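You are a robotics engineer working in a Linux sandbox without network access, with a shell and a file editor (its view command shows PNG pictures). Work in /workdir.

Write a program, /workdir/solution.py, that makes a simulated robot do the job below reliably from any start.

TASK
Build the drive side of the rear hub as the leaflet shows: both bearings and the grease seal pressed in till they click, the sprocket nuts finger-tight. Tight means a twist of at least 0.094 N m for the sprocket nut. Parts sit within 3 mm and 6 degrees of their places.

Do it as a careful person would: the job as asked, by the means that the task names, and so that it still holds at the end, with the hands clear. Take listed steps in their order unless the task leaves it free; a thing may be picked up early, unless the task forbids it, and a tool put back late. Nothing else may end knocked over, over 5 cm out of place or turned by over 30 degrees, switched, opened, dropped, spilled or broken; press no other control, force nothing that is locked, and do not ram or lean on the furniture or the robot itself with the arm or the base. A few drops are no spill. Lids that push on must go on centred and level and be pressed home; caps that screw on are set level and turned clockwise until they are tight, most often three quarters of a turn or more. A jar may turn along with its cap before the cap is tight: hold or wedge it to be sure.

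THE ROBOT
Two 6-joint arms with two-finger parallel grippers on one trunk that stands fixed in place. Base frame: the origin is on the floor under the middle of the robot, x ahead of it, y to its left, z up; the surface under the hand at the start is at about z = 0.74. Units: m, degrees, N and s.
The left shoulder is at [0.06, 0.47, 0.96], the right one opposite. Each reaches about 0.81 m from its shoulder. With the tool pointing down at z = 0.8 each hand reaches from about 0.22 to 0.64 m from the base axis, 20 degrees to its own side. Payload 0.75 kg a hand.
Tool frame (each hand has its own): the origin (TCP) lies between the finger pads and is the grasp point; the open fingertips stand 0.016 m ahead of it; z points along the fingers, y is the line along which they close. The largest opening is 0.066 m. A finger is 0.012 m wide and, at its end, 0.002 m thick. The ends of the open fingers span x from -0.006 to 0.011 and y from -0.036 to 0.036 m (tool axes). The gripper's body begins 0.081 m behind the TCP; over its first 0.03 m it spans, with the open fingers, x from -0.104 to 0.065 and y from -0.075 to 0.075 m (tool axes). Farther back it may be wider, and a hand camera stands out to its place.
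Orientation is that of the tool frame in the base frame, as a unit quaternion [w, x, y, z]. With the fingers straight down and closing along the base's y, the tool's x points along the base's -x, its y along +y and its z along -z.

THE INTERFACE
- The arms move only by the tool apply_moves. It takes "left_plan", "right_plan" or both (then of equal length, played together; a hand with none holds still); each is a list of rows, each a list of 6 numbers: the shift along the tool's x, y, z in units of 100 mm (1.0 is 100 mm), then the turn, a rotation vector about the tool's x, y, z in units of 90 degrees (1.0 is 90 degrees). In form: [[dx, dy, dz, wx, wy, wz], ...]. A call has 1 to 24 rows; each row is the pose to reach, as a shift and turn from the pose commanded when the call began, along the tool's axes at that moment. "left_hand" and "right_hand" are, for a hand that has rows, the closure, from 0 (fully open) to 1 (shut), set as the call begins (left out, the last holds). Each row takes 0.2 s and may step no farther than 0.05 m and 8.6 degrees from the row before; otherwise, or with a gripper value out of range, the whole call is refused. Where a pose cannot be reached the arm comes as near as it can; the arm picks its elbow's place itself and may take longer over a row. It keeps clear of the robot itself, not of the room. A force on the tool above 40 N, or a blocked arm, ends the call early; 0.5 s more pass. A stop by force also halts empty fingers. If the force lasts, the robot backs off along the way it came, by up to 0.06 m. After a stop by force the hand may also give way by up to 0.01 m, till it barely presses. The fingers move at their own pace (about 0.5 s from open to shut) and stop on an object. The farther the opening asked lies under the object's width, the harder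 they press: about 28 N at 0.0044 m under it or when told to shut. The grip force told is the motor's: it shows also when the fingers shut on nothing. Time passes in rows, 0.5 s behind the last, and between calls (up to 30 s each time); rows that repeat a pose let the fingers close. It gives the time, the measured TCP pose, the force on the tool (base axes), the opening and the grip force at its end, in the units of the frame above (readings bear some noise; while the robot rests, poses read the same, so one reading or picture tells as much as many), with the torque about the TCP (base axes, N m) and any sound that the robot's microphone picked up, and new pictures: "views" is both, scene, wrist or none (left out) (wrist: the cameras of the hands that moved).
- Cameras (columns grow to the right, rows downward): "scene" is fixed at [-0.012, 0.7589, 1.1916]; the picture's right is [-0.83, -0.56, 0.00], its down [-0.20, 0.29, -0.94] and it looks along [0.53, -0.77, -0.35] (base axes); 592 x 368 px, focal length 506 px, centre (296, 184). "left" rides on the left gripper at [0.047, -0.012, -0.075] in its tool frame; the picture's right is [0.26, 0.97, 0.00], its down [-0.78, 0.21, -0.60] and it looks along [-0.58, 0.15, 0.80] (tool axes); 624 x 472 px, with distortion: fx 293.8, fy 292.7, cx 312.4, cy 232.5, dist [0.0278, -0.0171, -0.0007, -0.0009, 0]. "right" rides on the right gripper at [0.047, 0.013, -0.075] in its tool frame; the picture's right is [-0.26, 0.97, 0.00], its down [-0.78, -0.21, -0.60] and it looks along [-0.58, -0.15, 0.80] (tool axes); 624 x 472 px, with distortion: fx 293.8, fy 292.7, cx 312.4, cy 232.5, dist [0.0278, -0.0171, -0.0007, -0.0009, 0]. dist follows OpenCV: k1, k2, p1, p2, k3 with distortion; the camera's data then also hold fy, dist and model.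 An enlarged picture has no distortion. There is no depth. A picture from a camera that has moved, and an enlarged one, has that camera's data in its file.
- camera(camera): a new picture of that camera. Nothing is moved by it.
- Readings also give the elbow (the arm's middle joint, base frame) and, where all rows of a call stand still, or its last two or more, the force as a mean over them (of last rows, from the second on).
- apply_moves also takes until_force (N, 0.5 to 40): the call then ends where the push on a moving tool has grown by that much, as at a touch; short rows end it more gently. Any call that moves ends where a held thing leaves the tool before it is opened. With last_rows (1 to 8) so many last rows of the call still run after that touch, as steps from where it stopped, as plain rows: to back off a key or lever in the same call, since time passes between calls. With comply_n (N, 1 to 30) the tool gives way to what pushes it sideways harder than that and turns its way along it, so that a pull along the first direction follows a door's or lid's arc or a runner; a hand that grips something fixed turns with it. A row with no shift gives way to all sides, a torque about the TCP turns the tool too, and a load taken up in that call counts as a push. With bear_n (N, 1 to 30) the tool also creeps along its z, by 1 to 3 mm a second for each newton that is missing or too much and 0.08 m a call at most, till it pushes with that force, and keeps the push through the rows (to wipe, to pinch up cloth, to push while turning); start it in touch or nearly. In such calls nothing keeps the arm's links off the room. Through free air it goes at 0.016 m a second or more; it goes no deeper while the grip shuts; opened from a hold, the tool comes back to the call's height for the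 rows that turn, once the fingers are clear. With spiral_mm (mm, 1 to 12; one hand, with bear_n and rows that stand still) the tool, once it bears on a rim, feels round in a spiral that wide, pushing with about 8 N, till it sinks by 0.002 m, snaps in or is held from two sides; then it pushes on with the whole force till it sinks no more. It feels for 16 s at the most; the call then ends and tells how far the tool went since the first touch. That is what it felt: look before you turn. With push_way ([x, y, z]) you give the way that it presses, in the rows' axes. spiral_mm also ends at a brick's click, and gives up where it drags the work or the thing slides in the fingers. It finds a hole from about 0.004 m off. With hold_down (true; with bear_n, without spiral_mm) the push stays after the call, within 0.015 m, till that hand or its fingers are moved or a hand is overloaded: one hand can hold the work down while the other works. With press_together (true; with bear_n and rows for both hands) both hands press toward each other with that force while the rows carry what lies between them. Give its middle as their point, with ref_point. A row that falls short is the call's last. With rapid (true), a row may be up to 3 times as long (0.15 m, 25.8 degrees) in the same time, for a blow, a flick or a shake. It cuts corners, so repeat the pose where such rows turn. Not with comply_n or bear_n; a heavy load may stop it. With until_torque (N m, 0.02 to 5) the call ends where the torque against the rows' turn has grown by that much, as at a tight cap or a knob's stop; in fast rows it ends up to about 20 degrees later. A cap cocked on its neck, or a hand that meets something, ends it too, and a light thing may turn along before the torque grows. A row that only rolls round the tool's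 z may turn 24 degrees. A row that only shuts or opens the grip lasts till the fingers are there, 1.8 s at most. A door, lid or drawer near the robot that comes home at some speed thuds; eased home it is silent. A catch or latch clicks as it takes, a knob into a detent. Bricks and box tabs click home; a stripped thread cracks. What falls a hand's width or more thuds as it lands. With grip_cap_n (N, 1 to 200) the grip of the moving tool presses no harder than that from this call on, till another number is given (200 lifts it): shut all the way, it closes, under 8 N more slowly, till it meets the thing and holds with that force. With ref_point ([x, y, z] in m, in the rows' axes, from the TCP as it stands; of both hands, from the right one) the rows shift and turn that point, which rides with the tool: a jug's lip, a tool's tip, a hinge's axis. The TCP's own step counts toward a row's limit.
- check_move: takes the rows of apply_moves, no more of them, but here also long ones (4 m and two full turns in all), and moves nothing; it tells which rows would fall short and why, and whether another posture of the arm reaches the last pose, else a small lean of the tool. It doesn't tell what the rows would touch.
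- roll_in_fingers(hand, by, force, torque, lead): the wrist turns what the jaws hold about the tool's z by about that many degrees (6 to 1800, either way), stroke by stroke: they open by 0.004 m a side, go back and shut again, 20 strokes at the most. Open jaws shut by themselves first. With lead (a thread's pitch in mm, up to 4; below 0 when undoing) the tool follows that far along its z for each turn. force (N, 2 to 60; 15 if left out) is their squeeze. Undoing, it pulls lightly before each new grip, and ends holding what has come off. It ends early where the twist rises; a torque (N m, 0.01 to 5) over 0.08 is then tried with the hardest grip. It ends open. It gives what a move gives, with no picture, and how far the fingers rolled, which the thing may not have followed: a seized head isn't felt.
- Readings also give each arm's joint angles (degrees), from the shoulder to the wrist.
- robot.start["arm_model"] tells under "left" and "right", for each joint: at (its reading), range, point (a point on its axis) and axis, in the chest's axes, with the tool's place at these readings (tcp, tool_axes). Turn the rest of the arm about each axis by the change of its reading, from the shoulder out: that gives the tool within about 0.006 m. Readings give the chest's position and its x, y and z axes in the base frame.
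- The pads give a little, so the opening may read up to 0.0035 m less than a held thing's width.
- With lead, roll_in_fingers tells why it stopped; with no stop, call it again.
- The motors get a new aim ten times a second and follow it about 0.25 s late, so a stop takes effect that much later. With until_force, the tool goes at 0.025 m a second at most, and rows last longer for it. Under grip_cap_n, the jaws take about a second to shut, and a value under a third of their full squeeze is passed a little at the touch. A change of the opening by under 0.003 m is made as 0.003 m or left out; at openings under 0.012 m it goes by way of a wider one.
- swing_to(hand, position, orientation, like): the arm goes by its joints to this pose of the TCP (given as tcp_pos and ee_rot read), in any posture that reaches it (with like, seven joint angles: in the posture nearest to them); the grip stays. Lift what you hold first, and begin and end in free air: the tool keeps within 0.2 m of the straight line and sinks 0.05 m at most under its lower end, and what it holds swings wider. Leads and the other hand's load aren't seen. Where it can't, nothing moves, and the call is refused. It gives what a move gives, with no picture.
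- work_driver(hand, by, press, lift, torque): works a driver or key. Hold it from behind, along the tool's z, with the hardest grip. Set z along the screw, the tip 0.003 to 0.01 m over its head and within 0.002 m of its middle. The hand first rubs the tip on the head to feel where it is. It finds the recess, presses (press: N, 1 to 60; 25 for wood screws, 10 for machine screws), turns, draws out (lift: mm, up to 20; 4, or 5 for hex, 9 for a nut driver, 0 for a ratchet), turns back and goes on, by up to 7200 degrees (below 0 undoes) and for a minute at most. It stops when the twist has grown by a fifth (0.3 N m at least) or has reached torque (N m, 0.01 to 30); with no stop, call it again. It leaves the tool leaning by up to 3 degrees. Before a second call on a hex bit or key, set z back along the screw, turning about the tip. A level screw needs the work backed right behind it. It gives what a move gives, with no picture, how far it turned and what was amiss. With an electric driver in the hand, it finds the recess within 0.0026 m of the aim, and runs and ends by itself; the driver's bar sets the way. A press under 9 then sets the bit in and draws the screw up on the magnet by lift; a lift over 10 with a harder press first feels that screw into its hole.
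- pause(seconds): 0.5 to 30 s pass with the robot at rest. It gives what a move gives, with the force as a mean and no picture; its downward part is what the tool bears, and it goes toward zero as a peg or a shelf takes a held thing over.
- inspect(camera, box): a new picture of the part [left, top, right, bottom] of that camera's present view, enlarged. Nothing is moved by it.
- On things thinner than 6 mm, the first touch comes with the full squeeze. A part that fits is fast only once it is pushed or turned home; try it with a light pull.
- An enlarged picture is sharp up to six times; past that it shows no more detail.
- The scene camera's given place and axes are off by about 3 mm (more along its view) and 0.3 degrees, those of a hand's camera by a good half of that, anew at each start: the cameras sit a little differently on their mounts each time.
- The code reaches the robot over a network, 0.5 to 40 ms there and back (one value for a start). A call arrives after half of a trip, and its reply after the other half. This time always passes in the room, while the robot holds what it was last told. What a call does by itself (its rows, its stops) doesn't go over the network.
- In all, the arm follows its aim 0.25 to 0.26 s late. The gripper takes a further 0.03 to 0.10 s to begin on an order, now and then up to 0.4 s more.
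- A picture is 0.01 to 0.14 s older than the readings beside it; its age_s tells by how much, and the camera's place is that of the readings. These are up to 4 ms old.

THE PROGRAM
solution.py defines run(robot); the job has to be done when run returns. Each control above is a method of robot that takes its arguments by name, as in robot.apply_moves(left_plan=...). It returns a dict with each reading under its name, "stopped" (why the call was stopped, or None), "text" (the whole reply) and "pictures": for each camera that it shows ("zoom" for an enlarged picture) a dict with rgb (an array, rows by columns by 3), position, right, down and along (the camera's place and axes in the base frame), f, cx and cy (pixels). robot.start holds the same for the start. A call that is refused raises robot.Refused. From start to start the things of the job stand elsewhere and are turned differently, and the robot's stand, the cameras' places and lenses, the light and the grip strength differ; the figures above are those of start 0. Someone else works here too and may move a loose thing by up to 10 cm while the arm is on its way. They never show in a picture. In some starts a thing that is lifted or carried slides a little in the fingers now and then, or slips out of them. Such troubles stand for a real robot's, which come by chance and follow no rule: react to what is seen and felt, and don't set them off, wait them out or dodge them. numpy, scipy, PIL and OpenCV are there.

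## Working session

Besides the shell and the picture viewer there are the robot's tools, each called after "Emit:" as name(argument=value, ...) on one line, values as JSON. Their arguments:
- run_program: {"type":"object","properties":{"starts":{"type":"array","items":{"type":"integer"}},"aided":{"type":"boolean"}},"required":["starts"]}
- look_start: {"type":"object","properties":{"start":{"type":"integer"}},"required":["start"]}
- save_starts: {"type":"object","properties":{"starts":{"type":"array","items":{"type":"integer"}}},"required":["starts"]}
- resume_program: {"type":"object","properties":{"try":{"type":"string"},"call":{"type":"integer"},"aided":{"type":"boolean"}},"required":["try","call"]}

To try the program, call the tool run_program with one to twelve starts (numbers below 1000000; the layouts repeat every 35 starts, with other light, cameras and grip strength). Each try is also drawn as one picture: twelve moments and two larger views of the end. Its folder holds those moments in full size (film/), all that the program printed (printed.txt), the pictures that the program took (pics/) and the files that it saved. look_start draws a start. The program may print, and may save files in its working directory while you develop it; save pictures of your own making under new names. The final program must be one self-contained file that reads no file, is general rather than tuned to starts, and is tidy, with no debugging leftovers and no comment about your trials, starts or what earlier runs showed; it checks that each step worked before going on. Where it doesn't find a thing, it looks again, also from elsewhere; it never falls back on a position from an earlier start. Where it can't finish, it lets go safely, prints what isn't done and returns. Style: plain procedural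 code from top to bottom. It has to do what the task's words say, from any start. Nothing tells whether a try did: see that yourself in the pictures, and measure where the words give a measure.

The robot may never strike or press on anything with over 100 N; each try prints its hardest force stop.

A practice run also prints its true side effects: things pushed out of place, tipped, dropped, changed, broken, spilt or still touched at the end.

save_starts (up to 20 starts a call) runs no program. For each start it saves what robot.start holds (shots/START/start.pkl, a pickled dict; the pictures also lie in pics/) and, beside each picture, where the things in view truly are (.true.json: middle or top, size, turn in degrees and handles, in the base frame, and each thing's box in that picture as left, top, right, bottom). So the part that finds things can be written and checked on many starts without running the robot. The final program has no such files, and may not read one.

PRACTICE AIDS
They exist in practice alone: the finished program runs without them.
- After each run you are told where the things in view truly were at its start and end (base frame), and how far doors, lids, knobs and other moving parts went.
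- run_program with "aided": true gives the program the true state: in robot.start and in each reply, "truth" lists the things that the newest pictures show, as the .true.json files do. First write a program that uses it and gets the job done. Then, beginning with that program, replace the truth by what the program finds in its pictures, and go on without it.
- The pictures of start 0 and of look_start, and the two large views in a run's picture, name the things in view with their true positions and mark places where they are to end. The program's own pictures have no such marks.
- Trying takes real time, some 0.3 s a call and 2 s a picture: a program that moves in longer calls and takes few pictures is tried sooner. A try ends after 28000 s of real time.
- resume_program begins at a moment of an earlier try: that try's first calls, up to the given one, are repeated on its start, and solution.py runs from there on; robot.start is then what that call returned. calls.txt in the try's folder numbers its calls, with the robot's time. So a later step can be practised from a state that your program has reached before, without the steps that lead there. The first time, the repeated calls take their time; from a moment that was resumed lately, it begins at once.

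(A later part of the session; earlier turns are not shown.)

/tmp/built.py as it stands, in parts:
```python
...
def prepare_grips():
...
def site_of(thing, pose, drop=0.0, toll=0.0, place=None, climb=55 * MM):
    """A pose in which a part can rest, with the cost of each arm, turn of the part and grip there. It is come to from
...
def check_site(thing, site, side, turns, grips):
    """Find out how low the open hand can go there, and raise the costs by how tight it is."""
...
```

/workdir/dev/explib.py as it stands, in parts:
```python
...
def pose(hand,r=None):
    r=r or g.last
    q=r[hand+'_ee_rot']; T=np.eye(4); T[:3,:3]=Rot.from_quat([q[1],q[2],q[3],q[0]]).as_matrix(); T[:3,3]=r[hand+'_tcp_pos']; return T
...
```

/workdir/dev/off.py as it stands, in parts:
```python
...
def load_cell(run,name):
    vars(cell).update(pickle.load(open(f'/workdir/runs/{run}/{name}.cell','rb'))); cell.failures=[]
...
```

```bash
cd /workdir; cat src/60_motion.py
```

```text
# ---------------------------------------------------------------- moving a soft arm

WIDEST = 66 * MM
STIFFNESS = np.array([0.75, 4.6, 3.96, 0.18, 0.65, 0.18]) / DEG
LEAST_STEP = np.array([0.1, 0.25, 0.3, 0.35, 0.27, 0.2]) * DEG
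STALL = 2.16 * DEG
cell = SimpleNamespace()


def command(name, **arguments):
    reply = getattr(cell.robot, name)(**arguments)
    take_readings(reply)
    return reply


def take_readings(reply):
    for arm in cell.arms:
        arm.joints, arm.read_mount = read_joints(arm, reply), None
        arm.gap = reply[arm.hand + "_finger_gap"]
        arm.wrench = np.r_[reply[arm.hand + "_wrist_force"], reply[arm.hand + "_wrist_torque"]]
        if reply["stopped"] and arm.hand in reply["stopped"]:
            arm.aim, arm.astray = read_pose(reply, arm.hand), True
        elif arm.hand + " hand out of reach" in reply["text"]:
            arm.aim, arm.astray = tool_at(arm.told, arm.joints - dead_band(arm, arm.joints)[0]), True
    cell.bumps += "force" in (reply["stopped"] or "")
    cell.clicks += any(line.startswith("heard") and ("snap" in line or "click" in line)
                       for line in reply["text"].splitlines())


def tool_of(arm, joints=None):
    """Where the tool truly is at these readings of the joints."""
    return tool_at(arm.true, arm.joints if joints is None else joints)


def dead_band(arm, joints):
    """Middle and half width of the band in which each joint rests off its aim, from its sag and its friction."""
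    elbow, wrist, tool, _ = links_of(arm.told, joints)
    load = -0.9 * sum(jacobian(arm.told, joints, point)[2] * (np.arange(6) < count) for point, count in (
        ((arm.told.shoulder + elbow) / 2, 2), ((elbow + wrist) / 2, 3), (wrist + 0.08 * tool[:3, 2], 6)))
    middle = np.array([0, 1.55, 0.9, 9.8, 1.3, 0]) * load * DEG
    if arm.held:
        weight = KINDS[arm.held.kind].mass * 9.81
        middle -= weight * jacobian(arm.told, joints, (tool @ arm.grasp)[:3, 3])[2] / STIFFNESS
    return middle + arm.bias, np.array([0.16, 0.2 + 0.5 * abs(middle[1]) / DEG, 0.36, 0.17, 0.19, 0.15]) * DEG


def strain_on(arm, joints, thing):
    """The shoulder's sag under the arm and a held thing. It rises ever slower as that nears STALL, and then no more."""
    elbow, wrist, tool, axes = links_of(arm.told, joints)
    elbow, wrist, tcp = (np.cross(point - arm.told.shoulder, axes[..., 1, :])[..., 2]
                         for point in (elbow, wrist, tool[..., :3, 3]))
    return 1.4 * DEG * (elbow + 1.1 * wrist + 0.4 * tcp) + (KINDS[thing.kind].mass if thing else 0) * 9.81 * tcp / STIFFNESS[1]


def paced(arm, path):
    """The path with steps put in where the shoulder has to rise slowly. Where it can't rise, a small rise is left out,
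    and with a larger one there is no path."""
    steps = [arm.joints]
    for joints in path:
        last, spare = steps[-1], STALL - strain_on(arm, steps[-1], arm.held)
        rise = max(0.0, last[1] - joints[1])
        if spare < 0 and rise > 2 * DEG:
            return []
        joints = joints + np.eye(6)[1] * rise * (spare < 0)
        steps += list(np.linspace(last, joints, 2 + int((last[1] - joints[1]).clip(0) / max(4 * spare, 0.3 * DEG)))[1:])
    return steps[1:]


def rubs_hard(arm, joints):
    """Whether, under a heavy part, the friction of shoulder and elbow against each other would read as a force that
    comes near to stopping the arm."""
    torques = dead_band(arm, joints)[1] * STIFFNESS
    force = (torques[1] + 1.6 * torques[2]) / (arm.told.lengths[0] * math.sin(joints[2]))
    return bool(arm.held) and KINDS[arm.held.kind].mass > 0.2 and force > 31


def staggered(arm, path):
    """The path with shoulder and elbow moving in turn, the rising one first, where they would rub too hard."""
    steps = [arm.joints]
    for joints in path:
        move = joints - steps[-1]
        if move[1] * move[2] < 0 and rubs_hard(arm, joints):
            count = math.ceil(np.abs(move[1:3]).min() / (1.2 * DEG))
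            for stair in np.linspace(steps[-1], joints, count + 1)[1:]:
                steps += [stair - np.r_[0, move[1:3].clip(0), 0, 0, 0] / count, stair]
        else:
            steps.append(joints)
    return steps[1:]


def spaced(arm, corners, pace):
    """Joint angles along a path, about `pace` apart at the tool; the first corner is left out."""
    path = []
    for start, end in zip(corners, corners[1:]):
        tools = tool_at(arm.told, start + np.linspace(0, 1, 9)[:, None] * (end - start))
        steps = np.array([step_between(a, b) for a, b in zip(tools, tools[1:])]) * 8
        count = math.ceil(max(np.linalg.norm(steps[:, :3], axis=1).max() / pace, 1e-3,
                              np.linalg.norm(steps[:, 3:], axis=1).max() / (7.8 * DEG)))
        path += [start + (end - start) * (k + 1) / count for k in range(count)]
    return path


def play(arm, aims, **options):
    """Send joint aims as rows, rounded as the robot rounds them, which keeps its aim known. Tells whether they all
    ran. A warning that the held part is gone doesn't end the move, as a soft part also sets it off."""
    aims, warnings = list(aims), 0
    while aims:
        aims = spaced(arm, [joints_for(arm.told, arm.aim)] + aims, 46 * MM)
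        part, aims, rows = np.array(aims[:24]), aims[24:], []
        for step in inverse(arm.aim) @ tool_at(arm.told, part):
            twist = np.round(turn_vector(step[:3, :3]) / (90 * DEG), 3)
            rotation = turn(twist * 90 * DEG)
            shift = np.round((step[:3, 3] + arm.told.lengths[2] * (rotation[:, 2] - step[:3, 2])) * 10, 3)
            rows.append(shift.tolist() + twist.tolist())
        arm.aim = arm.aim @ pose_of(shift / 10, rotation)
        reply = command("apply_moves", views="none", **{arm.hand + "_plan": rows}, **options)
        if "out of reach" in reply["text"]:
            return False
        if reply["stopped"]:
            warnings += 1
            if "left the tool" not in reply["stopped"] or warnings > 3:
                return False
            cell.mishaps.append(carry(tool_of(arm), TIP))
            aims = list(part[effort(arm, part + dead_band(arm, arm.joints)[0]).argmin():]) + aims
    return True


def follow(arm, path, free=True, load=0.0, **options):
    """Take the joints along a path of readings, leading each through its dead band and by the give that a load
    (joint torques) causes. In free air, learn where the bands lie."""
    path, aims, previous = staggered(arm, paced(arm, path)) if free else paced(arm, path), [], arm.joints
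    lead = joints_for(arm.told, arm.aim) - arm.joints + dead_band(arm, arm.joints)[0]
    for joints in path:
        middle, half = dead_band(arm, joints)
        way = (joints - previous) / (0.03 * DEG)
        lead = np.clip(lead, -half, half)
        lead = lead + np.minimum(np.abs(way), 1) * (np.sign(way) * half - lead)
        if free and lead[1] * lead[2] < 0 and rubs_hard(arm, joints):
            lead[1 + np.abs(way[1:3]).argmin()] = 0.0
        aims.append(joints - middle + lead + load / STIFFNESS)
        before, previous = previous, joints
    done = bool(aims) and play(arm, aims, **options)
    if done and free:
        middle, half = dead_band(arm, arm.joints)
        lag, moved = arm.joints - joints_for(arm.told, arm.aim) - middle, arm.joints - before
        slid = (np.abs(moved) > 0.4 * LEAST_STEP) & ((len(path) == 1) | (moved * way > 0) & (np.abs(way) > 1))
        arm.bias = arm.bias + 0.45 * (lag - np.where(slid, -np.sign(moved) * half, np.clip(lag, -half, half)))
    return done


def miss_of(arm, goal, point):
    tool = tool_of(arm)
    return np.r_[carry(goal, point) - carry(tool, point), turn_vector(goal[:3, :3] @ tool[:3, :3].T)]


def correction(arm, goal, point):
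    """Joint steps that mend a small miss. A joint sticks and then jumps, so as few as will do are used."""
    weights = 1 / np.r_[0.4 * MM, 0.4 * MM, 0.8 * MM, [0.6 * DEG] * 3]
    slopes = jacobian(arm.true, arm.joints, carry(tool_of(arm), point)) * weights[:, None]
    miss, choices = miss_of(arm, goal, point) * weights, []
    stalled = strain_on(arm, arm.joints, arm.held) > STALL
    for used in itertools.product((0, 1), repeat=6):
        chosen = slopes * used
        step = np.linalg.solve(chosen.T @ chosen + np.eye(6) / (2 * DEG) ** 2, chosen.T @ miss)
        step = np.sign(step) * np.maximum(np.abs(step), 0.8 * LEAST_STEP) * used
        if not (stalled and step[1] < 0):
            choices.append((((miss - slopes @ step) ** 2).sum() + ((0.35 * chosen * LEAST_STEP) ** 2).sum(), step))
    return min(choices, key=lambda choice: choice[0])[1]


def settle(arm, goal, point=(0, 0, 0.012), aside=0.7 * MM, along=1.2 * MM, about=1.5 * DEG, tries=8):
    """Close in on a pose until a point of the tool is within `aside` across and `along` in height, and the tool is
    turned about the vertical by less than `about`."""
    for attempt in range(tries + 1):
        miss, slack = miss_of(arm, goal, point), 1 + 0.06 * attempt
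        if (np.hypot(*miss[:2]) < aside * slack and abs(miss[2]) < along * slack and abs(miss[5]) < about * slack
                and np.linalg.norm(miss[3:]) < 1.5 * DEG):
            return True
        step = correction(arm, goal, point)
        step /= max(1.0, np.abs(step).max() / (6 * DEG))
        joints = np.clip(arm.joints + step, LOW_JOINTS - 3 * DEG, HIGH_JOINTS + np.array([3, 0, 3, 3, 3, 3]) * DEG)
        if attempt == tries or not follow(arm, [joints]):
            return False


def within_reach(arm, tool):
    """Joint readings for a pose, drawn in toward the shoulder if the arm is too short."""
    upper, lower, hand = arm.true.lengths
    reach = tool[:3, 3] - hand * tool[:3, 2] - arm.true.shoulder
    longest = upper ** 2 + lower ** 2 + 2 * upper * lower * math.cos(LOW_JOINTS[2] + arm.true.offsets[2])
    excess = max(0.0, math.hypot(*reach[:2]) - math.sqrt(longest - reach[2] ** 2))
    return np.clip(joints_for(arm.true, shifted(tool, -excess * heading(bearing_of(reach)))), LOW_JOINTS, HIGH_JOINTS)


def slide(arm, goal, pace=20 * MM, free=True, **options):
    """Move the tool in a straight line."""
    start = tool_of(arm)
    step = step_between(start, goal)
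    count = math.ceil(max(np.linalg.norm(step[:3]) / pace, np.linalg.norm(step[3:]) / (7 * DEG), 1e-3))
    path = [within_reach(arm, nudged(start, step * (k + 1) / count)) for k in range(count)]
    return follow(arm, path, free, **options)


def open_to(arm, gap):
    return {arm.hand + "_hand": float(np.clip(1 - gap / WIDEST, 0, 1))}


def grip(arm, gap, force=200):
    """Set the opening. With a capped force the jaws are slow, and get more time."""
    options = {arm.hand + "_plan": [[0] * 6], **open_to(arm, gap)}
    for _ in range(1 if force == 200 else 3):
        command("apply_moves", views="none", grip_cap_n=force, **options)


def off_trunk(arm, joints):
    """How far the hand's body is from the front of the robot's own trunk, taken as a plane that leans back."""
    reach = np.array([1, 0, 0.25]) @ tool_at(arm.told, joints)[:, :3]
    return (reach[:, :3] @ BODY_BALLS[:, :3].T + reach[:, 3:] - BODY_BALLS[:, 3]).min(1) - 0.386


def room_for(arm, joints, balls, bodies, enough=12 * MM, floor=True):
    """The clearance of the forearm and of balls that ride on the tool, for an array of joint readings."""
    if len(joints) > 60:
        return np.concatenate([room_for(arm, part, balls, bodies, enough, floor) for part in np.array_split(joints, 2)])
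    elbow, wrist, tools, _ = links_of(arm.true, joints)
    forearm = wrist[:, None] + np.array([0.15, 0.3, 0.45, 0.6])[:, None] * (elbow - wrist)[:, None]
    clouds = np.concatenate([balls[..., :3] @ np.swapaxes(tools[:, :3, :3], 1, 2) + tools[:, None, :3, 3], forearm], 1)
    radii = np.r_[balls.reshape((-1,) + balls.shape[-2:])[0, :, 3], [38 * MM] * 4]
    room = np.minimum(clearance(clouds, radii, bodies, enough), off_trunk(arm, joints))
    return np.minimum(room, (clouds[..., 2] - radii - floor_under(clouds, 1 * MM)).min(1)) if floor else room


def moving_balls(arm):
    balls = hand_cloud(arm.gap)
    if arm.held:
        points = carry(arm.grasp, KINDS[arm.held.kind].skin)
        balls = np.vstack([balls, np.c_[points, np.zeros(len(points))]])
    return balls


def raised(arm, joints, balls, level):
    tool = tool_of(arm, joints)
    rise = level - (carry(tool, balls[:, :3])[:, 2] - balls[:, 3]).min()
    return within_reach(arm, shifted(tool, UP * rise)) if rise > 0 else joints


def route(arm, goal):
    """The corners of a path to these joint readings that leads over everything in between."""
    balls, bodies = moving_balls(arm), obstacles(arm.held)
    needed = min(20 * MM, room_for(arm, np.array([arm.joints, goal]), balls, bodies, 20 * MM).min()) - 1 * MM
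    straight = [arm.joints] + spaced(arm, [arm.joints, goal], 40 * MM)
    for level in TABLE + np.array([0, 50, 80, 120, 150, 180, 210, 240]) * MM:
        corners = [arm.joints] + [raised(arm, joints, balls, level) for joints in straight] + [goal]
        corners = [joints for k, joints in enumerate(corners) if k == 0 or np.any(joints != corners[k - 1])]
        path = np.array(spaced(arm, corners, 15 * MM) + [goal])
        away = np.minimum(*(np.linalg.norm((tool_of(arm, path) - tool_of(arm, end))[:, :3, 3], axis=1)
                            for end in (arm.joints, goal)))
        if np.all(room_for(arm, path, balls, bodies, 20 * MM) > np.minimum(needed + 0.2 * away, 19 * MM)):
            break
    return corners


def travel(arm, goal, **options):
    """Take the arm to these joint readings; after a stop it rises and goes on slowly. Tells whether it got there."""
    arm.parked = False
    arm.bias = arm.bias * (arm.astray or np.abs(goal - arm.joints).max() < 20 * DEG)
    for pace in (42 * MM, 15 * MM):
        if follow(arm, spaced(arm, route(arm, goal), pace) + [goal], **options):
            return True
        slide(arm, shifted(tool_of(arm), UP * 25 * MM), pace=8 * MM)
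    return False


def park(arm):
    """Fold the arm away on its own side; a swing there also makes its aim known again."""
    joints = np.array([-8 * np.sign(arm.told.shoulder[1]), -8, 95, 0, 85, np.clip(arm.joints[5] / DEG, -150, 150)]) * DEG
    travel(arm, joints)
    arm.parked = True
    if arm.astray:
        tool = tool_at(arm.told, joints)
        position, (x, y, z, w) = np.round(tool[:3, 3], 3), np.round(Rotation.from_matrix(tool[:3, :3]).as_quat(), 3)
        command("swing_to", hand=arm.hand, position=position.tolist(), orientation=[float(v) for v in (w, x, y, z)])
        arm.aim = pose_of(position, Rotation.from_quat([x, y, z, w]).as_matrix())
        arm.bias, arm.astray = np.zeros(6), False


def take_turn(arm):
    for other in cell.arms:
        if other is not arm and not other.parked:
            park(other)
```

```bash
cd /workdir/dev; cat off.py; cat lg.sh; cat exp.py; cat sol_exp.py; ls ../runs | tail -30; ./lg.sh 069_start53 170 | tail -40
```

```text
from seq import *
from dv import *
import json,glob,os,re
def load_cell(run,name):
    vars(cell).update(pickle.load(open(f'/workdir/runs/{run}/{name}.cell','rb'))); cell.failures=[]
def off_view(path,hand=None):
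    p=json.load(open(path+'.json')); p['rgb']=np.asarray(Image.open(path+'.png').convert('RGB')); v=view_of(p)
    hand=hand or path.split('_')[-1]; arm=cell.arms[HANDS.index(hand)]
    v.arm,v.gap,v.joints=arm,.066,joints_for(arm.told,v.pose@inverse(arm.told_mount)); place_view(v); mask_fingers(v,v.tool,.066); return v
def wide(run):
    return sorted([f[:-4] for f in glob.glob(f'/workdir/runs/{run}/pics/*.png') if re.search(r'_(left|right)\.png',f)],key=lambda f:int(os.path.basename(f).split('_')[0]))
def ground_centre(v): return on_level(v,v.centre+[0,-85],0.0)[0]
#!/bin/bash
grep -v "^     at\|^   in \|^   rise\|^   nut \|^sprocket \[\|^carrier \[\|doubt\|^   twist\|^STOCK\|^   pressed\|^   centre" /workdir/runs/$1/log.txt | sed 's/apply_moves //; s/; the commanded pose.*//; s/(the readings are from after the stop)//; s/sim [0-9]* //; s/real [0-9]* //; s/ tilt [0-9]* [0-9]* w.*//; s/stopped in row [0-9]* //; s/the force on the tool passed its limit at/FORCE/; s/the held thing left the tool/LEFT/; s/  */ /g; s/\. / /g; s/\.\]/]/g; s/\[ /[/g; s/array//g;' | cut -c1-${2:-130}
from seq import *
import os,re
def start_no():
    m=re.search(r'start(\d+)',os.getcwd()); return int(m[1]) if m else -1
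def with_drops(rng,todo):
    """let the held part go somewhere on its way, as often as todo says for its kind"""
    t0=dv.travel
    def travel(arm,goal,**o):
        if arm.held and todo.get(arm.held.kind,0)>0 and sys._getframe(1).f_code.co_name in('set_down','put_on_tray') and dv.holds(arm):
            kind=arm.held.kind; todo[kind]-=1
            path=dv.spaced(arm,dv.route(arm,goal),.042); k=int(rng.uniform(.1,1)*len(path))
            if k: dv.follow(arm,path[:k])
            at=carry(tool_of(arm),TIP)
            dv.follow(arm,path[k:k+1] or [arm.joints],**dv.open_to(arm,min(.066,arm.gap+.012))); cell.mishaps.append(carry(tool_of(arm),TIP))
            ok=t0(arm,goal,**o); dv.grip(arm,0)
            cell.robot.snap(f'drop{cell.robot.n}')
            print('  DROP',kind,cell.robot.n-1,f'{k}/{len(path)} at',np.round(at/MM),'truth',truth_now(kind,cell.H))
            return ok
        return t0(arm,goal,**o)
    dv.travel=travel
def prefer_behind(kind):
    lp=dv.loose_parts
    def loose_parts(seat):
        L=lp(seat)
        if seat.kind==kind and L and not any(t.placed and t.kind==kind for t in cell.things): return [max(L,key=lambda t:t.pose[0,3])]
        return L
    dv.loose_parts=loose_parts
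    d0=dv.drag
    def drag(thing,*a):
        d0(thing,*a); dv.look(a[0]); print('  dragged',truth_now(thing.kind,cell.H))
    dv.drag=drag
def go(robot,seats,drops=None,behind=None,limit=3300):
  with quiet():
    r=Counting(robot); trace(); LOG.settles=LOG.grips=False; LOG.callers={'see_resting','see_held','register','see_placed','see_nut'}; watch(r)
    T0=time.time(); dv.set_up(r); dv.prepare_grips()
    try: cell.H=hub_truth(robot.start['truth'])
    except Exception: cell.H=np.zeros(3)
    if drops: with_drops(np.random.default_rng(start_no()),dict(drops))
    if behind: prefer_behind(behind)
    if dv.take_stock():
        for k in seats:
            if time.time()-T0>limit: break
            if not dv.fit_part(SEATS[k]) and k in(8,12): break
import sys; sys.path.insert(0,'/workdir/dev')
from exp import *
def run(robot):
    s=start_no()
    A=([0,1,2,6,7,3],{'tube':1,'hub bearing':1,'rubber':2,'O-ring':1,'sleeve':1})
    B=([7,8,9,10,11,12,13],{'carrier':1,'carrier bearing':1,'seal':1,'collar':1,'sprocket':1,'nut':1})
    if s in(44,53,-1): go(robot,[7,8,12,13],None,'nut')
    elif s==45: go(robot,[2,0,1,6,7],dict(A[1],rubber=0),'rubber')
    elif s in(52,42): go(robot,[7,8,12,13,14],{'nut':2})
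    elif s in(37,38,41,46): go(robot,*B)
    else: go(robot,*A)
065_start17
065_start7
066_start0
066_start17
067_start0
067_start17
068_start37
068_start38
068_start40
068_start41
068_start42
068_start44
068_start45
068_start46
068_start48
068_start52
068_start53
068_start54
069_start37
069_start38
069_start40
069_start41
069_start42
069_start44
069_start45
069_start46
069_start48
069_start52
069_start53
069_start54
== free sprocket [9 -199 3] None ('right', ([1., 0., 0]), ([22., 49., 82., 18., 44., 103]))
 dragged [([15.0, -196.0, 3.0], 0, -93.0)]
 refound ['sprocket [15.2, -196.7, 3.0] t0 0.94'] call 268
== free sprocket [15 -197 3] None ('right', ([-0.8, -0.6, 0 ]), ([29., 61., 58., -6., 74., -31]))
 dragged [([12.0, -199.0, 3.0], 0, -93.0)]
 refound ['sprocket [12.0, -199.5, 3.1] t0 0.94'] call 284
== free sprocket [12 -199 3] None ('right', ([1., 0., 0]), ([21., 54., 72., 17., 57., 69]))
 dragged [([20.0, -197.0, 3.0], 0, -92.0)]
 refound ['sprocket [19.9, -197.3, 3.1] t0 0.95'] call 298
== free sprocket [20 -197 3] None ('right', ([1., 0., 0]), ([23., 48., 83., 13., 38., 131]))
 dragged [([33.0, -194.0, 3.0], 0, -93.0)]
 refound ['sprocket [32.5, -194.7, 3.0] t0 0.94'] call 312
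== free sprocket [32 -195 3] None ('right', ([1., 0., 0]), ([29., 50., 80., -10., 39., -146]))
 dragged [([50.0, -192.0, 3.0], 0, -92.0)]
 refound ['sprocket [49.7, -191.7, 3.1] t0 0.95'] call 326
== free sprocket [50 -192 3] None ('right', ([1., 0., 0]), ([30., 55., 70., -14., 48., -120]))
 dragged [([67.0, -190.0, 3.0], 0, -91.0)]
 refound ['sprocket [67.2, -190.6, 3.1] t0 0.97'] call 341
== free sprocket [67 -191 3] None ('right', ([1., 0., 0]), ([21., 57., 66., 14., 49., 118]))
 dragged [([78.0, -186.0, 3.0], 0, -92.0)]
 refound ['sprocket [77.8, -186.7, 3.1] t0 0.92'] call 355
== free sprocket [78 -187 3] None ('right', ([1., 0., 0]), ([23., 57., 66., 8., 45., 147]))
 dragged [([92.0, -183.0, 3.0], 0, -93.0)]
 refound ['sprocket [92.1, -183.2, 3.1] t0 0.93'] call 368
== free sprocket [92 -183 3] None ('right', ([-0.2, 1 , 0 ]), ([28., 61., 57., -12., 54., -130]))
 dragged [([93.0, -180.0, 3.0], 0, -94.0)]
 refound ['sprocket [93.1, -180.4, 3.2] t0 0.94'] call 382
== free sprocket [93 -180 3] None ('right', ([-0.2, 1 , 0 ]), ([21., 63., 54., 14., 56., 113]))
 dragged [([92.0, -170.0, 3.0], 0, -94.0)]
 refound ['sprocket [92.7, -169.9, 3.2] t0 0.92'] call 396
== free sprocket [93 -170 3] None ('right', ([-0.9, 0.3, 0 ]), ([23., 61., 58., 9., 50., 142]))
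 dragged [([86.0, -169.0, 3.0], 0, -93.0)]
 refound ['sprocket [86.3, -169.3, 3.1] t0 0.92'] call 409
== free sprocket [86 -169 3] None ('right', ([-1., 0., 0]), ([29., 58., 64., -10., 44., -152]))
 dragged [([86.0, -169.0, 3.0], 0, -93.0)]
 refound ['sprocket [85.9, -169.4, 3.1] t0 0.94'] call 425
== free sprocket [86 -169 3] None ('right', ([-0.9, 0.3, 0 ]), ([22., 64., 52., 13., 60., 93]))
 dragged [([83.0, -168.0, 3.0], 0, -93.0)]
 refound ['sprocket [83.0, -168.4, 3.1] t0 0.95'] call 439
FAILED sprocket call 439
```

```bash
cd /workdir/dev; export OMP_NUM_THREADS=1; ./lg.sh 069_start53 170 | head -30; ./lg.sh 069_start44 170 | head -40; ls ../runs/069_start53/*.cell ../runs/069_start44/*.cell; cat ../src/30_hand_shape.py
```

```text
== sleeve right [-130 103 0] t 1 -> [0 0 86] t 0 cost 0.2 0.2
 seen sleeve 0.98 209 [-0.1 -0.1 -10.9 -0.7 0.9 -0 ]
DONE sleeve call 164
== carrier right [62 -220 0] t 0 -> [0 0 69] t 0 cost 0.2 0.2
 seen carrier 0.92 932 [-0.4 0.4 0.6 0 -0.1 0.2]
DONE carrier call 194
== sprocket right [-107 -270 10] t 0 -> [-0 0 91] t 0 cost 0.2 2.5
 !! 206 (right hand): LEFT
 seen sprocket 0.18 340 [0.9 -0.4 9 -0.2 -21.5 1.9]
 seen sprocket 0.21 460 [0.1 -0.2 9.2 -0.4 -1.2 0 ]
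 refound ['sprocket [-5.3, -202.4, 3.0] t0 0.94'] call 228
 NOT HOME
== free sprocket [-5 -202 3] None ('right', ([1., 0., 0]), ([28., 58., 63., -1., 72., -10]))
 dragged [([2.0, -200.0, 3.0], 0, -93.0)]
 refound ['sprocket [2.2, -201.1, 3.1] t0 0.92'] call 241
== free sprocket [2 -201 3] None ('right', ([1., 0., 0]), ([24., 58., 64., 9., 69., 29]))
 dragged [([9.0, -199.0, 3.0], 0, -92.0)]
 refound ['sprocket [8.5, -199.3, 3.1] t0 0.92'] call 254
== free sprocket [9 -199 3] None ('right', ([1., 0., 0]), ([22., 49., 82., 18., 44., 103]))
 dragged [([15.0, -196.0, 3.0], 0, -93.0)]
 refound ['sprocket [15.2, -196.7, 3.0] t0 0.94'] call 268
== free sprocket [15 -197 3] None ('right', ([-0.8, -0.6, 0 ]), ([29., 61., 58., -6., 74., -31]))
 dragged [([12.0, -199.0, 3.0], 0, -93.0)]
 refound ['sprocket [12.0, -199.5, 3.1] t0 0.94'] call 284
== free sprocket [12 -199 3] None ('right', ([1., 0., 0]), ([21., 54., 72., 17., 57., 69]))
 dragged [([20.0, -197.0, 3.0], 0, -92.0)]
 refound ['sprocket [19.9, -197.3, 3.1] t0 0.95'] call 298
== free sprocket [20 -197 3] None ('right', ([1., 0., 0]), ([23., 48., 83., 13., 38., 131]))
 dragged [([33.0, -194.0, 3.0], 0, -93.0)]
 refound ['sprocket [32.5, -194.7, 3.0] t0 0.94'] call 312
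== sleeve left [-67 336 0] t 0 -> [0 0 86] t 0 cost 0.2 0.2
 seen sleeve 0.49 136 [2.1 -2 1.4 -7.3 -28.8 0.3]
 seen sleeve 0.66 310 [2 -0.1 38.1 5.8 -8.5 0 ]
 seen sleeve 0.45 119 [0.1 -5.7 -1.5 -19.4 -18.5 0 ]
 seen sleeve 0.69 308 [2.6 -0.2 37.3 0.9 -12.8 -0 ]
 seen sleeve 0.54 150 [2 2 3.3 14.1 -20.6 0.2]
 seen sleeve 0.66 307 [2 -0.3 31.7 1.3 -12.4 -0 ]
 seen sleeve 0.51 230 [3.8 -2.8 1.1 11.4 -7.1 -0.1]
 seen sleeve 0.67 307 [2.4 -1 36.7 -5.7 -10.7 -0.1]
 seen sleeve 0.53 151 [1.7 1.1 -1.1 4.6 -27.1 -0.2]
 seen sleeve 0.65 307 [1.7 1 37.3 8.2 -9.1 0 ]
 seen sleeve 0.53 151 [0.7 2.5 -1.1 16.7 -21.7 0.2]
 seen sleeve 0.67 309 [1.9 -0.3 37.6 1.9 -11.5 -0 ]
 seen sleeve 0.53 156 [2.4 -0.7 3.3 -3.9 -25.4 0.2]
 seen sleeve 0.65 309 [2.3 -0.3 37.6 2.3 -10.7 -0.1]
 seen sleeve 0.43 127 [0.3 -5.6 0.5 -21.2 -17.9 0.1]
 seen sleeve 0.69 308 [2.3 -0.1 37.2 2.7 -10.2 -0.1]
 NOT HOME
== sleeve left [2 -0 123] t 11 -> [0 0 86] t 0 cost 0.3 0.2
 PICK FAILED 65.8 False
 refound ['sleeve [42.3, 0.1, 70.8] t107 0.69'] call 345
== free sleeve [42 0 71] ('left', (0.02152904260195015, 0.0)) None
 refound ['sleeve [-167.6, -146.2, 9.9] t105 0.75'] call 376
== sleeve right [-170 -140 12] t 105 -> [0 0 86] t 0 cost 2.4 3.5
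 seen sleeve 0.94 223 [0.1 0.1 -11.5 0.9 -1.3 -0 ]
DONE sleeve call 405
== carrier right [46 -185 0] t 0 -> [-26 -156 0] t 0 cost 0.6 0.5
 refound ['carrier [-25.9, -154.8, 20.2] t0 0.93'] call 429
== carrier left [-26 -155 0] t 0 -> [0 0 69] t 0 cost 6.1 1.5
 seen carrier 0.93 858 [0.6 -0 0.7 0.1 0.1 -0 ]
DONE carrier call 465
== nut left [-159 -108 0] t 0 -> [-132 -32 0] t 0 cost 0.2 0.2
 refound ['nut [-132.2, -33.7, 5.0] t0 0.88'] call 489
== sprocket right [-107 -270 10] t 0 -> [-177 -147 0] t 0 cost 0.2 0.2
 refound ['sprocket [-175.2, -144.7, 3.6] t0 0.90'] call 516
== sprocket left [-175 -145 1] t 0 -> [1 -0 91] t 0 cost 0.8 2.8
 SET DOWN FAILED 43.8
 refound ['sprocket [-154.3, 161.0, 3.1] t0 0.97'] call 612
== free sprocket [-154 161 3] None ('left', ([1., 0., 0]), ([-39., 40., 100., 15., 46., 62]))
 dragged [([-151.0, 161.0, 3.0], 0, -91.0)]
../runs/069_start44/s0.cell
../runs/069_start44/s1.cell
../runs/069_start44/s2.cell
../runs/069_start44/stock.cell
../runs/069_start53/s0.cell
../runs/069_start53/s1.cell
../runs/069_start53/s2.cell
../runs/069_start53/stock.cell


# Cross-sections of a finger in the tool's frame: z, least x, most x, inner y, outer y (from the finger's tip).
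FINGER = np.array([(16, -3.5, 8.5, 0, 2), (0, -8, 12, 1, 8.5), (-20, -14.5, 16, 3, 16.5), (-36, -20, 20, 4.5, 23),
                   (-43, -23, 26, 5.2, 25), (-52, -25, 28, 6, 26), (-72, -22, 22, 4, 25)]) * MM


def finger_sections(gap):
    """The corners of those cross-sections, by finger, section and corner."""
    return np.array([[[(x, side * (gap / 2 + y), z) for x in (x0, x1) for y in (y0, y1)]
                      for z, x0, x1, y0, y1 in FINGER] for side in (-1, 1)])


def mask_fingers(view, tool, gap):
    margin = 2 * round(view.focal[0] * 0.008) + 1
    for finger in pixels_of(view, carry(tool, finger_sections(gap))):
        for near, far in zip(finger, finger[1:]):
            hull = cv2.convexHull(np.round(np.clip(np.vstack([near, far]), -9000, 9000)).astype(np.int32))
            cv2.fillConvexPoly(view.blind, hull, 1)
            cv2.polylines(view.blind, [hull], True, 1, margin)


def hand_balls():
    """Balls (x, y, z, radius) that fill one finger, measured from its tip's inner face, and the hand's body."""
    finger = []
    for z in np.array([16, 13.5, 11, 8, 4, 0, -5, -10, -16, -22, -29, -36, -43, -52, -62, -72]) * MM:
        x0, x1, y0, y1 = (np.interp(-z, -FINGER[:, 0], column) for column in FINGER.T[1:])
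        finger += [(x, y, z, max(0.0, -0.04 * z)) for x in np.linspace(x0, x1, 5) for y in (y0, y1)]
    body = [(x, y, z, 13) for x in (-16, 16) for y in np.linspace(-67, 67, 9) for z in (-86, -102)]
    body += [(56, y, -85, 18) for y in (-13, 0, 13)]
    body += [(x, y, z, 14) for x, z in ((-58, -118), (-75, -113), (-92, -108), (-102, -121)) for y in (-14, 0, 14)]
    body += [(0, 0, z, 45) for z in (-135, -170, -205)]
    return np.array(finger), np.array(body) * MM


FINGER_BALLS, BODY_BALLS = hand_balls()


def hand_cloud(gap):
    """The balls of the whole hand, for one opening or an array of them."""
    finger = FINGER_BALLS + np.multiply.outer(gap, [[0, 0.5, 0, 0]])
    return np.concatenate([finger, finger * [1, -1, 1, 1], BODY_BALLS + 0 * finger[..., :1, :]], -2)
```

```bash
cd /workdir/dev; export OMP_NUM_THREADS=1; grep -n "" ../runs/069_start44/log.txt | sed -n '/sprocket left/,+50p' | cut -c1-200 | head -70; cat > t1.py <<'E'
from off import *
dv.prepare_grips(); load_cell('069_start53','s2')
t=[t for t in cell.things if t.kind=='sprocket'][0]; k=KINDS['sprocket']
print(t.pose.round(4))
s=site_of(t,t.pose); print(np.isfinite(s.cost).sum(), s.cost.min())
for side in (0,1):
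    tt,gg=np.nonzero(np.isfinite(s.cost[side])); 
    if len(tt):
        o=np.argsort(s.cost[side][tt,gg]+k.costs[gg])[:40]
        check_site(t,s,side,tt[o],gg[o]); print(side,s.cost[side][tt[o],gg[o]].round(1))
E
python3 t1.py
```

```text
56:== sprocket left [-175. -145.    1.] t 0 -> [ 1. -0. 91.] t 0 cost 0.8 2.8 tilt 36 36 w 44.5 rise 22
57:   in [-0.4 -0.6 -1.1] [-0.4 -0.6 -1.1] -1.1
58:   in [ 1.7 -0.9 -0.7] [ 1.8 -0.9 -0.8] -1.1
59:   in [0.9 0.3 0.2] [1.  0.3 0.1] -1.1
60:   in [ 1.1  0.4 -0.5] [ 1.1  0.4 -0.5] -1.1
61:   in [ 0.3  1.1 -2.4] [ 0.3  1.1 -2.5] -1.1
62:   in [-0.8  0.6 -3.1] [-0.8  0.6 -3.2] -1.1
63:   in [1.8 0.  0.4] [1.8 0.  0.4] -1.1
64:   in [ 1.7 -1.5  1.9] [ 1.7 -1.5  1.9] -1.1
65:   SET DOWN FAILED 43.8
66:   refound ['sprocket [-154.3, 161.0, 3.1] t0 0.97'] sim 0 real 1947 call 612
67:== free sprocket [-154.  161.    3.] None ('left', array([1., 0., 0.]), array([-39.,  40., 100.,  15.,  46.,  62.]))
68:  dragged [([-151.0, 161.0, 3.0], 0, -91.0)]
69:   refound ['sprocket [-149.9, 160.0, 3.2] t0 0.98'] sim 0 real 1995 call 627
70:== free sprocket [-150.  160.    3.] None ('left', array([0.5, 0.9, 0. ]), array([-36.,  43.,  93.,   6.,  55.,  31.]))
71:  dragged [([-149.0, 165.0, 3.0], 0, -91.0)]
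72:   refound ['sprocket [-146.8, 163.1, 3.1] t0 0.97'] sim 0 real 2040 call 640
73:== free sprocket [-147.  163.    3.] None ('left', array([1., 0., 0.]), array([-38.,  36., 108.,  21.,  31., 105.]))
74:  dragged [([-131.0, 165.0, 3.0], 0, -90.0)]
75:   refound ['sprocket [-129.9, 163.9, 3.1] t0 0.97'] sim 0 real 2100 call 653
76:== free sprocket [-130.  164.    3.] None ('left', array([-0.8, -0.6,  0. ]), array([-24.,  38., 103., -25.,  36., -84.]))
77:  dragged [([-134.0, 163.0, 3.0], 0, -90.0)]
78:   refound ['sprocket [-131.8, 161.7, 3.1] t0 0.98', 'rubber [-33.2, 211.2, 10.0] t0 0.95'] sim 0 real 2178 call 671
79:== free sprocket [-132.  162.    3.] None ('left', array([-0.2,  1. ,  0. ]), array([-25.,  44.,  92., -15.,  54., -35.]))
80:  dragged [([-134.0, 164.0, 3.0], 0, -90.0)]
81:   refound ['sprocket [-131.5, 162.8, 3.0] t0 0.98'] sim 0 real 2241 call 685
82:== free sprocket [-132.  163.    3.] None ('left', array([-0.2,  1. ,  0. ]), array([-29.,  46.,  88.,  -7.,  59.,  -7.]))
83:  dragged [([-134.0, 168.0, 3.0], 0, -90.0)]
84:   refound ['sprocket [-132.4, 166.7, 3.0] t0 0.97'] sim 0 real 2290 call 699
85:== free sprocket [-132.  167.    3.] None ('left', array([-0.2,  1. ,  0. ]), array([-37.,  40.,  99.,  17.,  43.,  75.]))
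86:  dragged [([-135.0, 172.0, 3.0], 0, -91.0)]
87:   refound ['sprocket [-133.3, 171.1, 3.0] t0 0.98', 'rubber [-33.6, 210.8, 10.0] t0 0.97'] sim 0 real 2351 call 715
88:== free sprocket [-133.  171.    3.] None ('left', array([-0.5,  0.9,  0. ]), array([-23.,  41.,  98., -21.,  46., -54.]))
89:  dragged [([-141.0, 183.0, 3.0], 0, -91.0)]
90:   refound ['sprocket [-139.7, 181.2, 3.1] t0 0.97', 'rubber [-33.3, 211.0, 10.0] t0 0.93'] sim 0 real 2396 call 732
91:== free sprocket [-140.  181.    3.] None ('left', array([-0.2,  1. ,  0. ]), array([-34.,  42.,  95.,   9.,  52.,  43.]))
92:  dragged [([-141.0, 185.0, 3.0], 0, -91.0)]
93:   refound ['sprocket [-139.7, 183.2, 3.2] t0 0.98', 'rubber [-33.5, 210.9, 10.0] t0 0.92'] sim 0 real 2451 call 748
94:== free sprocket [-140.  183.    3.] None ('left', array([-0.2,  1. ,  0. ]), array([-25.,  43.,  93.,  -9.,  56., -15.]))
95:  dragged [([-142.0, 188.0, 3.0], 0, -91.0)]
96:   refound ['sprocket [-139.6, 186.1, 3.0] t0 0.98', 'rubber [-32.9, 210.9, 10.0] t0 0.93'] sim 0 real 2506 call 765
97:== free sprocket [-140.  186.    3.] None ('left', array([-0.2,  1. ,  0. ]), array([-30.,  44.,  92.,   1.,  57.,  17.]))
98:  dragged [([-142.0, 190.0, 3.0], 0, -91.0)]
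99:   refound ['sprocket [-140.4, 188.3, 3.1] t0 0.97', 'rubber [-33.7, 210.8, 10.0] t0 0.93'] sim 0 real 2576 call 781
100:== free sprocket [-140.  188.    3.] None ('left', array([-1.,  0.,  0.]), array([-21.,  35., 110., -26.,  31., -91.]))
101:  dragged [([-143.0, 190.0, 3.0], 0, -91.0)]
102:   refound ['sprocket [-141.4, 188.6, 3.1] t0 0.97', 'rubber [-33.5, 211.2, 10.0] t0 0.95'] sim 0 real 2676 call 798
103:== free sprocket [-141.  189.    3.] None ('left', array([-1.,  0.,  0.]), array([-35.,  35., 109.,  21.,  33.,  96.]))
104:  dragged [([-144.0, 190.0, 3.0], 0, -91.0)]
105:   refound ['sprocket [-142.5, 188.6, 3.1] t0 0.97', 'rubber [-33.7, 211.2, 10.0] t0 0.93'] sim 0 real 2741 call 817
106:FAILED sprocket sim 0 real 2741 call 817
[[-0.9981 -0.0617 -0.0022  0.083 ]
 [ 0.0617 -0.9981  0.0002 -0.1684]
 [-0.0022  0.0001  1.      0.0002]
 [ 0.      0.      0.      1.    ]]
1276 0.18834942226845364
1 [inf inf inf inf inf inf inf inf inf inf inf inf inf inf inf inf inf inf inf inf inf inf inf inf inf inf inf inf inf inf inf inf inf inf inf inf inf inf inf inf]
```

```bash
cd /workdir/runs; for d in 068_* 069_*; do echo "$d: $(awk '/^== /{f=($2=="sprocket")} f&&/^== /{printf "\n   %s %s |",$3,$(NF-7)} f&&/^   in/{gsub(/[][]/,""); printf " (%s %s %s)",$5,$6,$7} f&&/seen/{printf " S%s/z%s",$3,$7} /DONE sprocket/{printf " DONE"}' $d/log.txt | cut -c1-250)"; done; grep -h "LEFT\|left the tool" 068_*/log.txt | wc -l
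```

```text
068_start37: 
068_start38: 
   right 5.2 | (0.3 -0.2 -2.5) S0.95/z0.2 DONE
068_start40: 
   right 3.9 | S0.2/z-0.1 S0.17/z7.6
068_start41: 
   right 2.7 | (0.6 0.9 -0.1) (1.8 1.6 1.) (-0.1 0.1 1.1) S1.0/z0.3 DONE
068_start42: 
   right 0.9 |
   left 2.6 | (1.4 -0.5 1.1) (0.6 -1. 0.2) (-1.1 -0.7 -0.8) (0.9 0.5 0.2) (-0.1 0.3 0.) S0.98/z-0. DONE
068_start44: 
   right 5.2 | (0.3 -0.3 -1.9) S0.95/z0. DONE
068_start45: 
068_start46: 
   right 4.1 | (0.8 -0.1 -0.2) (1.8 1.5 -3.1) (-0.1 -0.4 -2.9) S0.99/z0.4 DONE
068_start48: 
   left 3.3 | (0.4 0.4 -0.4) S0.98/z0. DONE
068_start52: 
   right 5.0 |
   right 5.9 |
068_start53: 
   right 2.5 | (0.4 0.3 0.) S0.98/z0.1 DONE
068_start54: 
   right 2.7 | (-0.8 -0.9 -0.7) (0.3 1.1 -0.2) (0.1 0.1 -0.4) S0.99/z-0.5 DONE
069_start37: 
   right 0.2 |
   right 0.2 |
   left 2.6 |
   left 2.8 | S0.21/z0.5 S0.21/z10.2
   right 0.6 |
   left 2.6 | (0.2 -0.2 -0.3) S0.97/z-0. DONE
069_start38: 
069_start40: 
069_start41: 
   right 2.7 | S0.27/z2.9 S0.24/z8.
   right 3.7 | (2.6 1.4 2.1) (0.4 -0.6 2.6) (-0.1 0.5 1.7) S0.93/z-0.4 S0.95/z13.5 S0.94/z-0.4 S0.93/z13.7 S0.94/z13.8 S0.94/z13.7 S0.93/z13.7 S0.94/z13.3
   left 3.6 | (5.2 0.9 11.9) S0.17/z0.7 S0.14/z20.9
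   right 3.0 |
   right 3.0 | (3.7 3.5 11.5) (1.2 2.8 10.4) (1.2 0.7 10.6) (-0.9 -5.4 7.4) (0.7 -10.4 1.5)
   right 3.3 | S0.96/z3.4 S0.64/z3.9 S0.96/z2.6 S0.97/z1.7 S0.95/z0.6 S0.74/z2.8 S0.14/z5.8 S0.15/z-0.3
   left 2.9 |
   left 3.3 | (1.1 0.1 -1.7) (0.9 -0.8 -0.1) (-0.1 -0.4 -0.9) S0.98/z0.5 DONE
069_start42: 
   right 0.5 |
   right 0.6 |
   left 2.6 | (1.8 -0. -0.3) (0.5 -0.4 -0.5) (1. 0.4 -0.3) (1. -0.5 0.1) (-0.5 -0.4 -0.6) S0.98/z0.2 DONE
069_start44: 
   right 0.2 |
   left 2.8 | (-0.4 -0.6 -1.1) (1.8 -0.9 -0.8) (1. 0.3 0.1) (1.1 0.4 -0.5) (0.3 1.1 -2.5) (-0.8 0.6 -3.2) (1.8 0. 0.4) (1.7 -1.5 1.9)
069_start45: 
069_start46: 
   right 4.1 | S0.18/z4.4 S0.19/z1.9
   left 2.5 | (-0.7 0.2 -3.5) (1. 1.1 1.2) (-0.8 -2.2 -1.8) (1. -0.8 1.) (0.4 0.6 -1.5) S0.99/z-0.1 DONE
069_start48: 
069_start52: 
   right 8.9 | (-0.6 0. -1.9) S0.99/z-0. DONE
069_start53: 
   right 2.5 | S0.18/z-0.4 S0.21/z-0.2
069_start54: 
25
```

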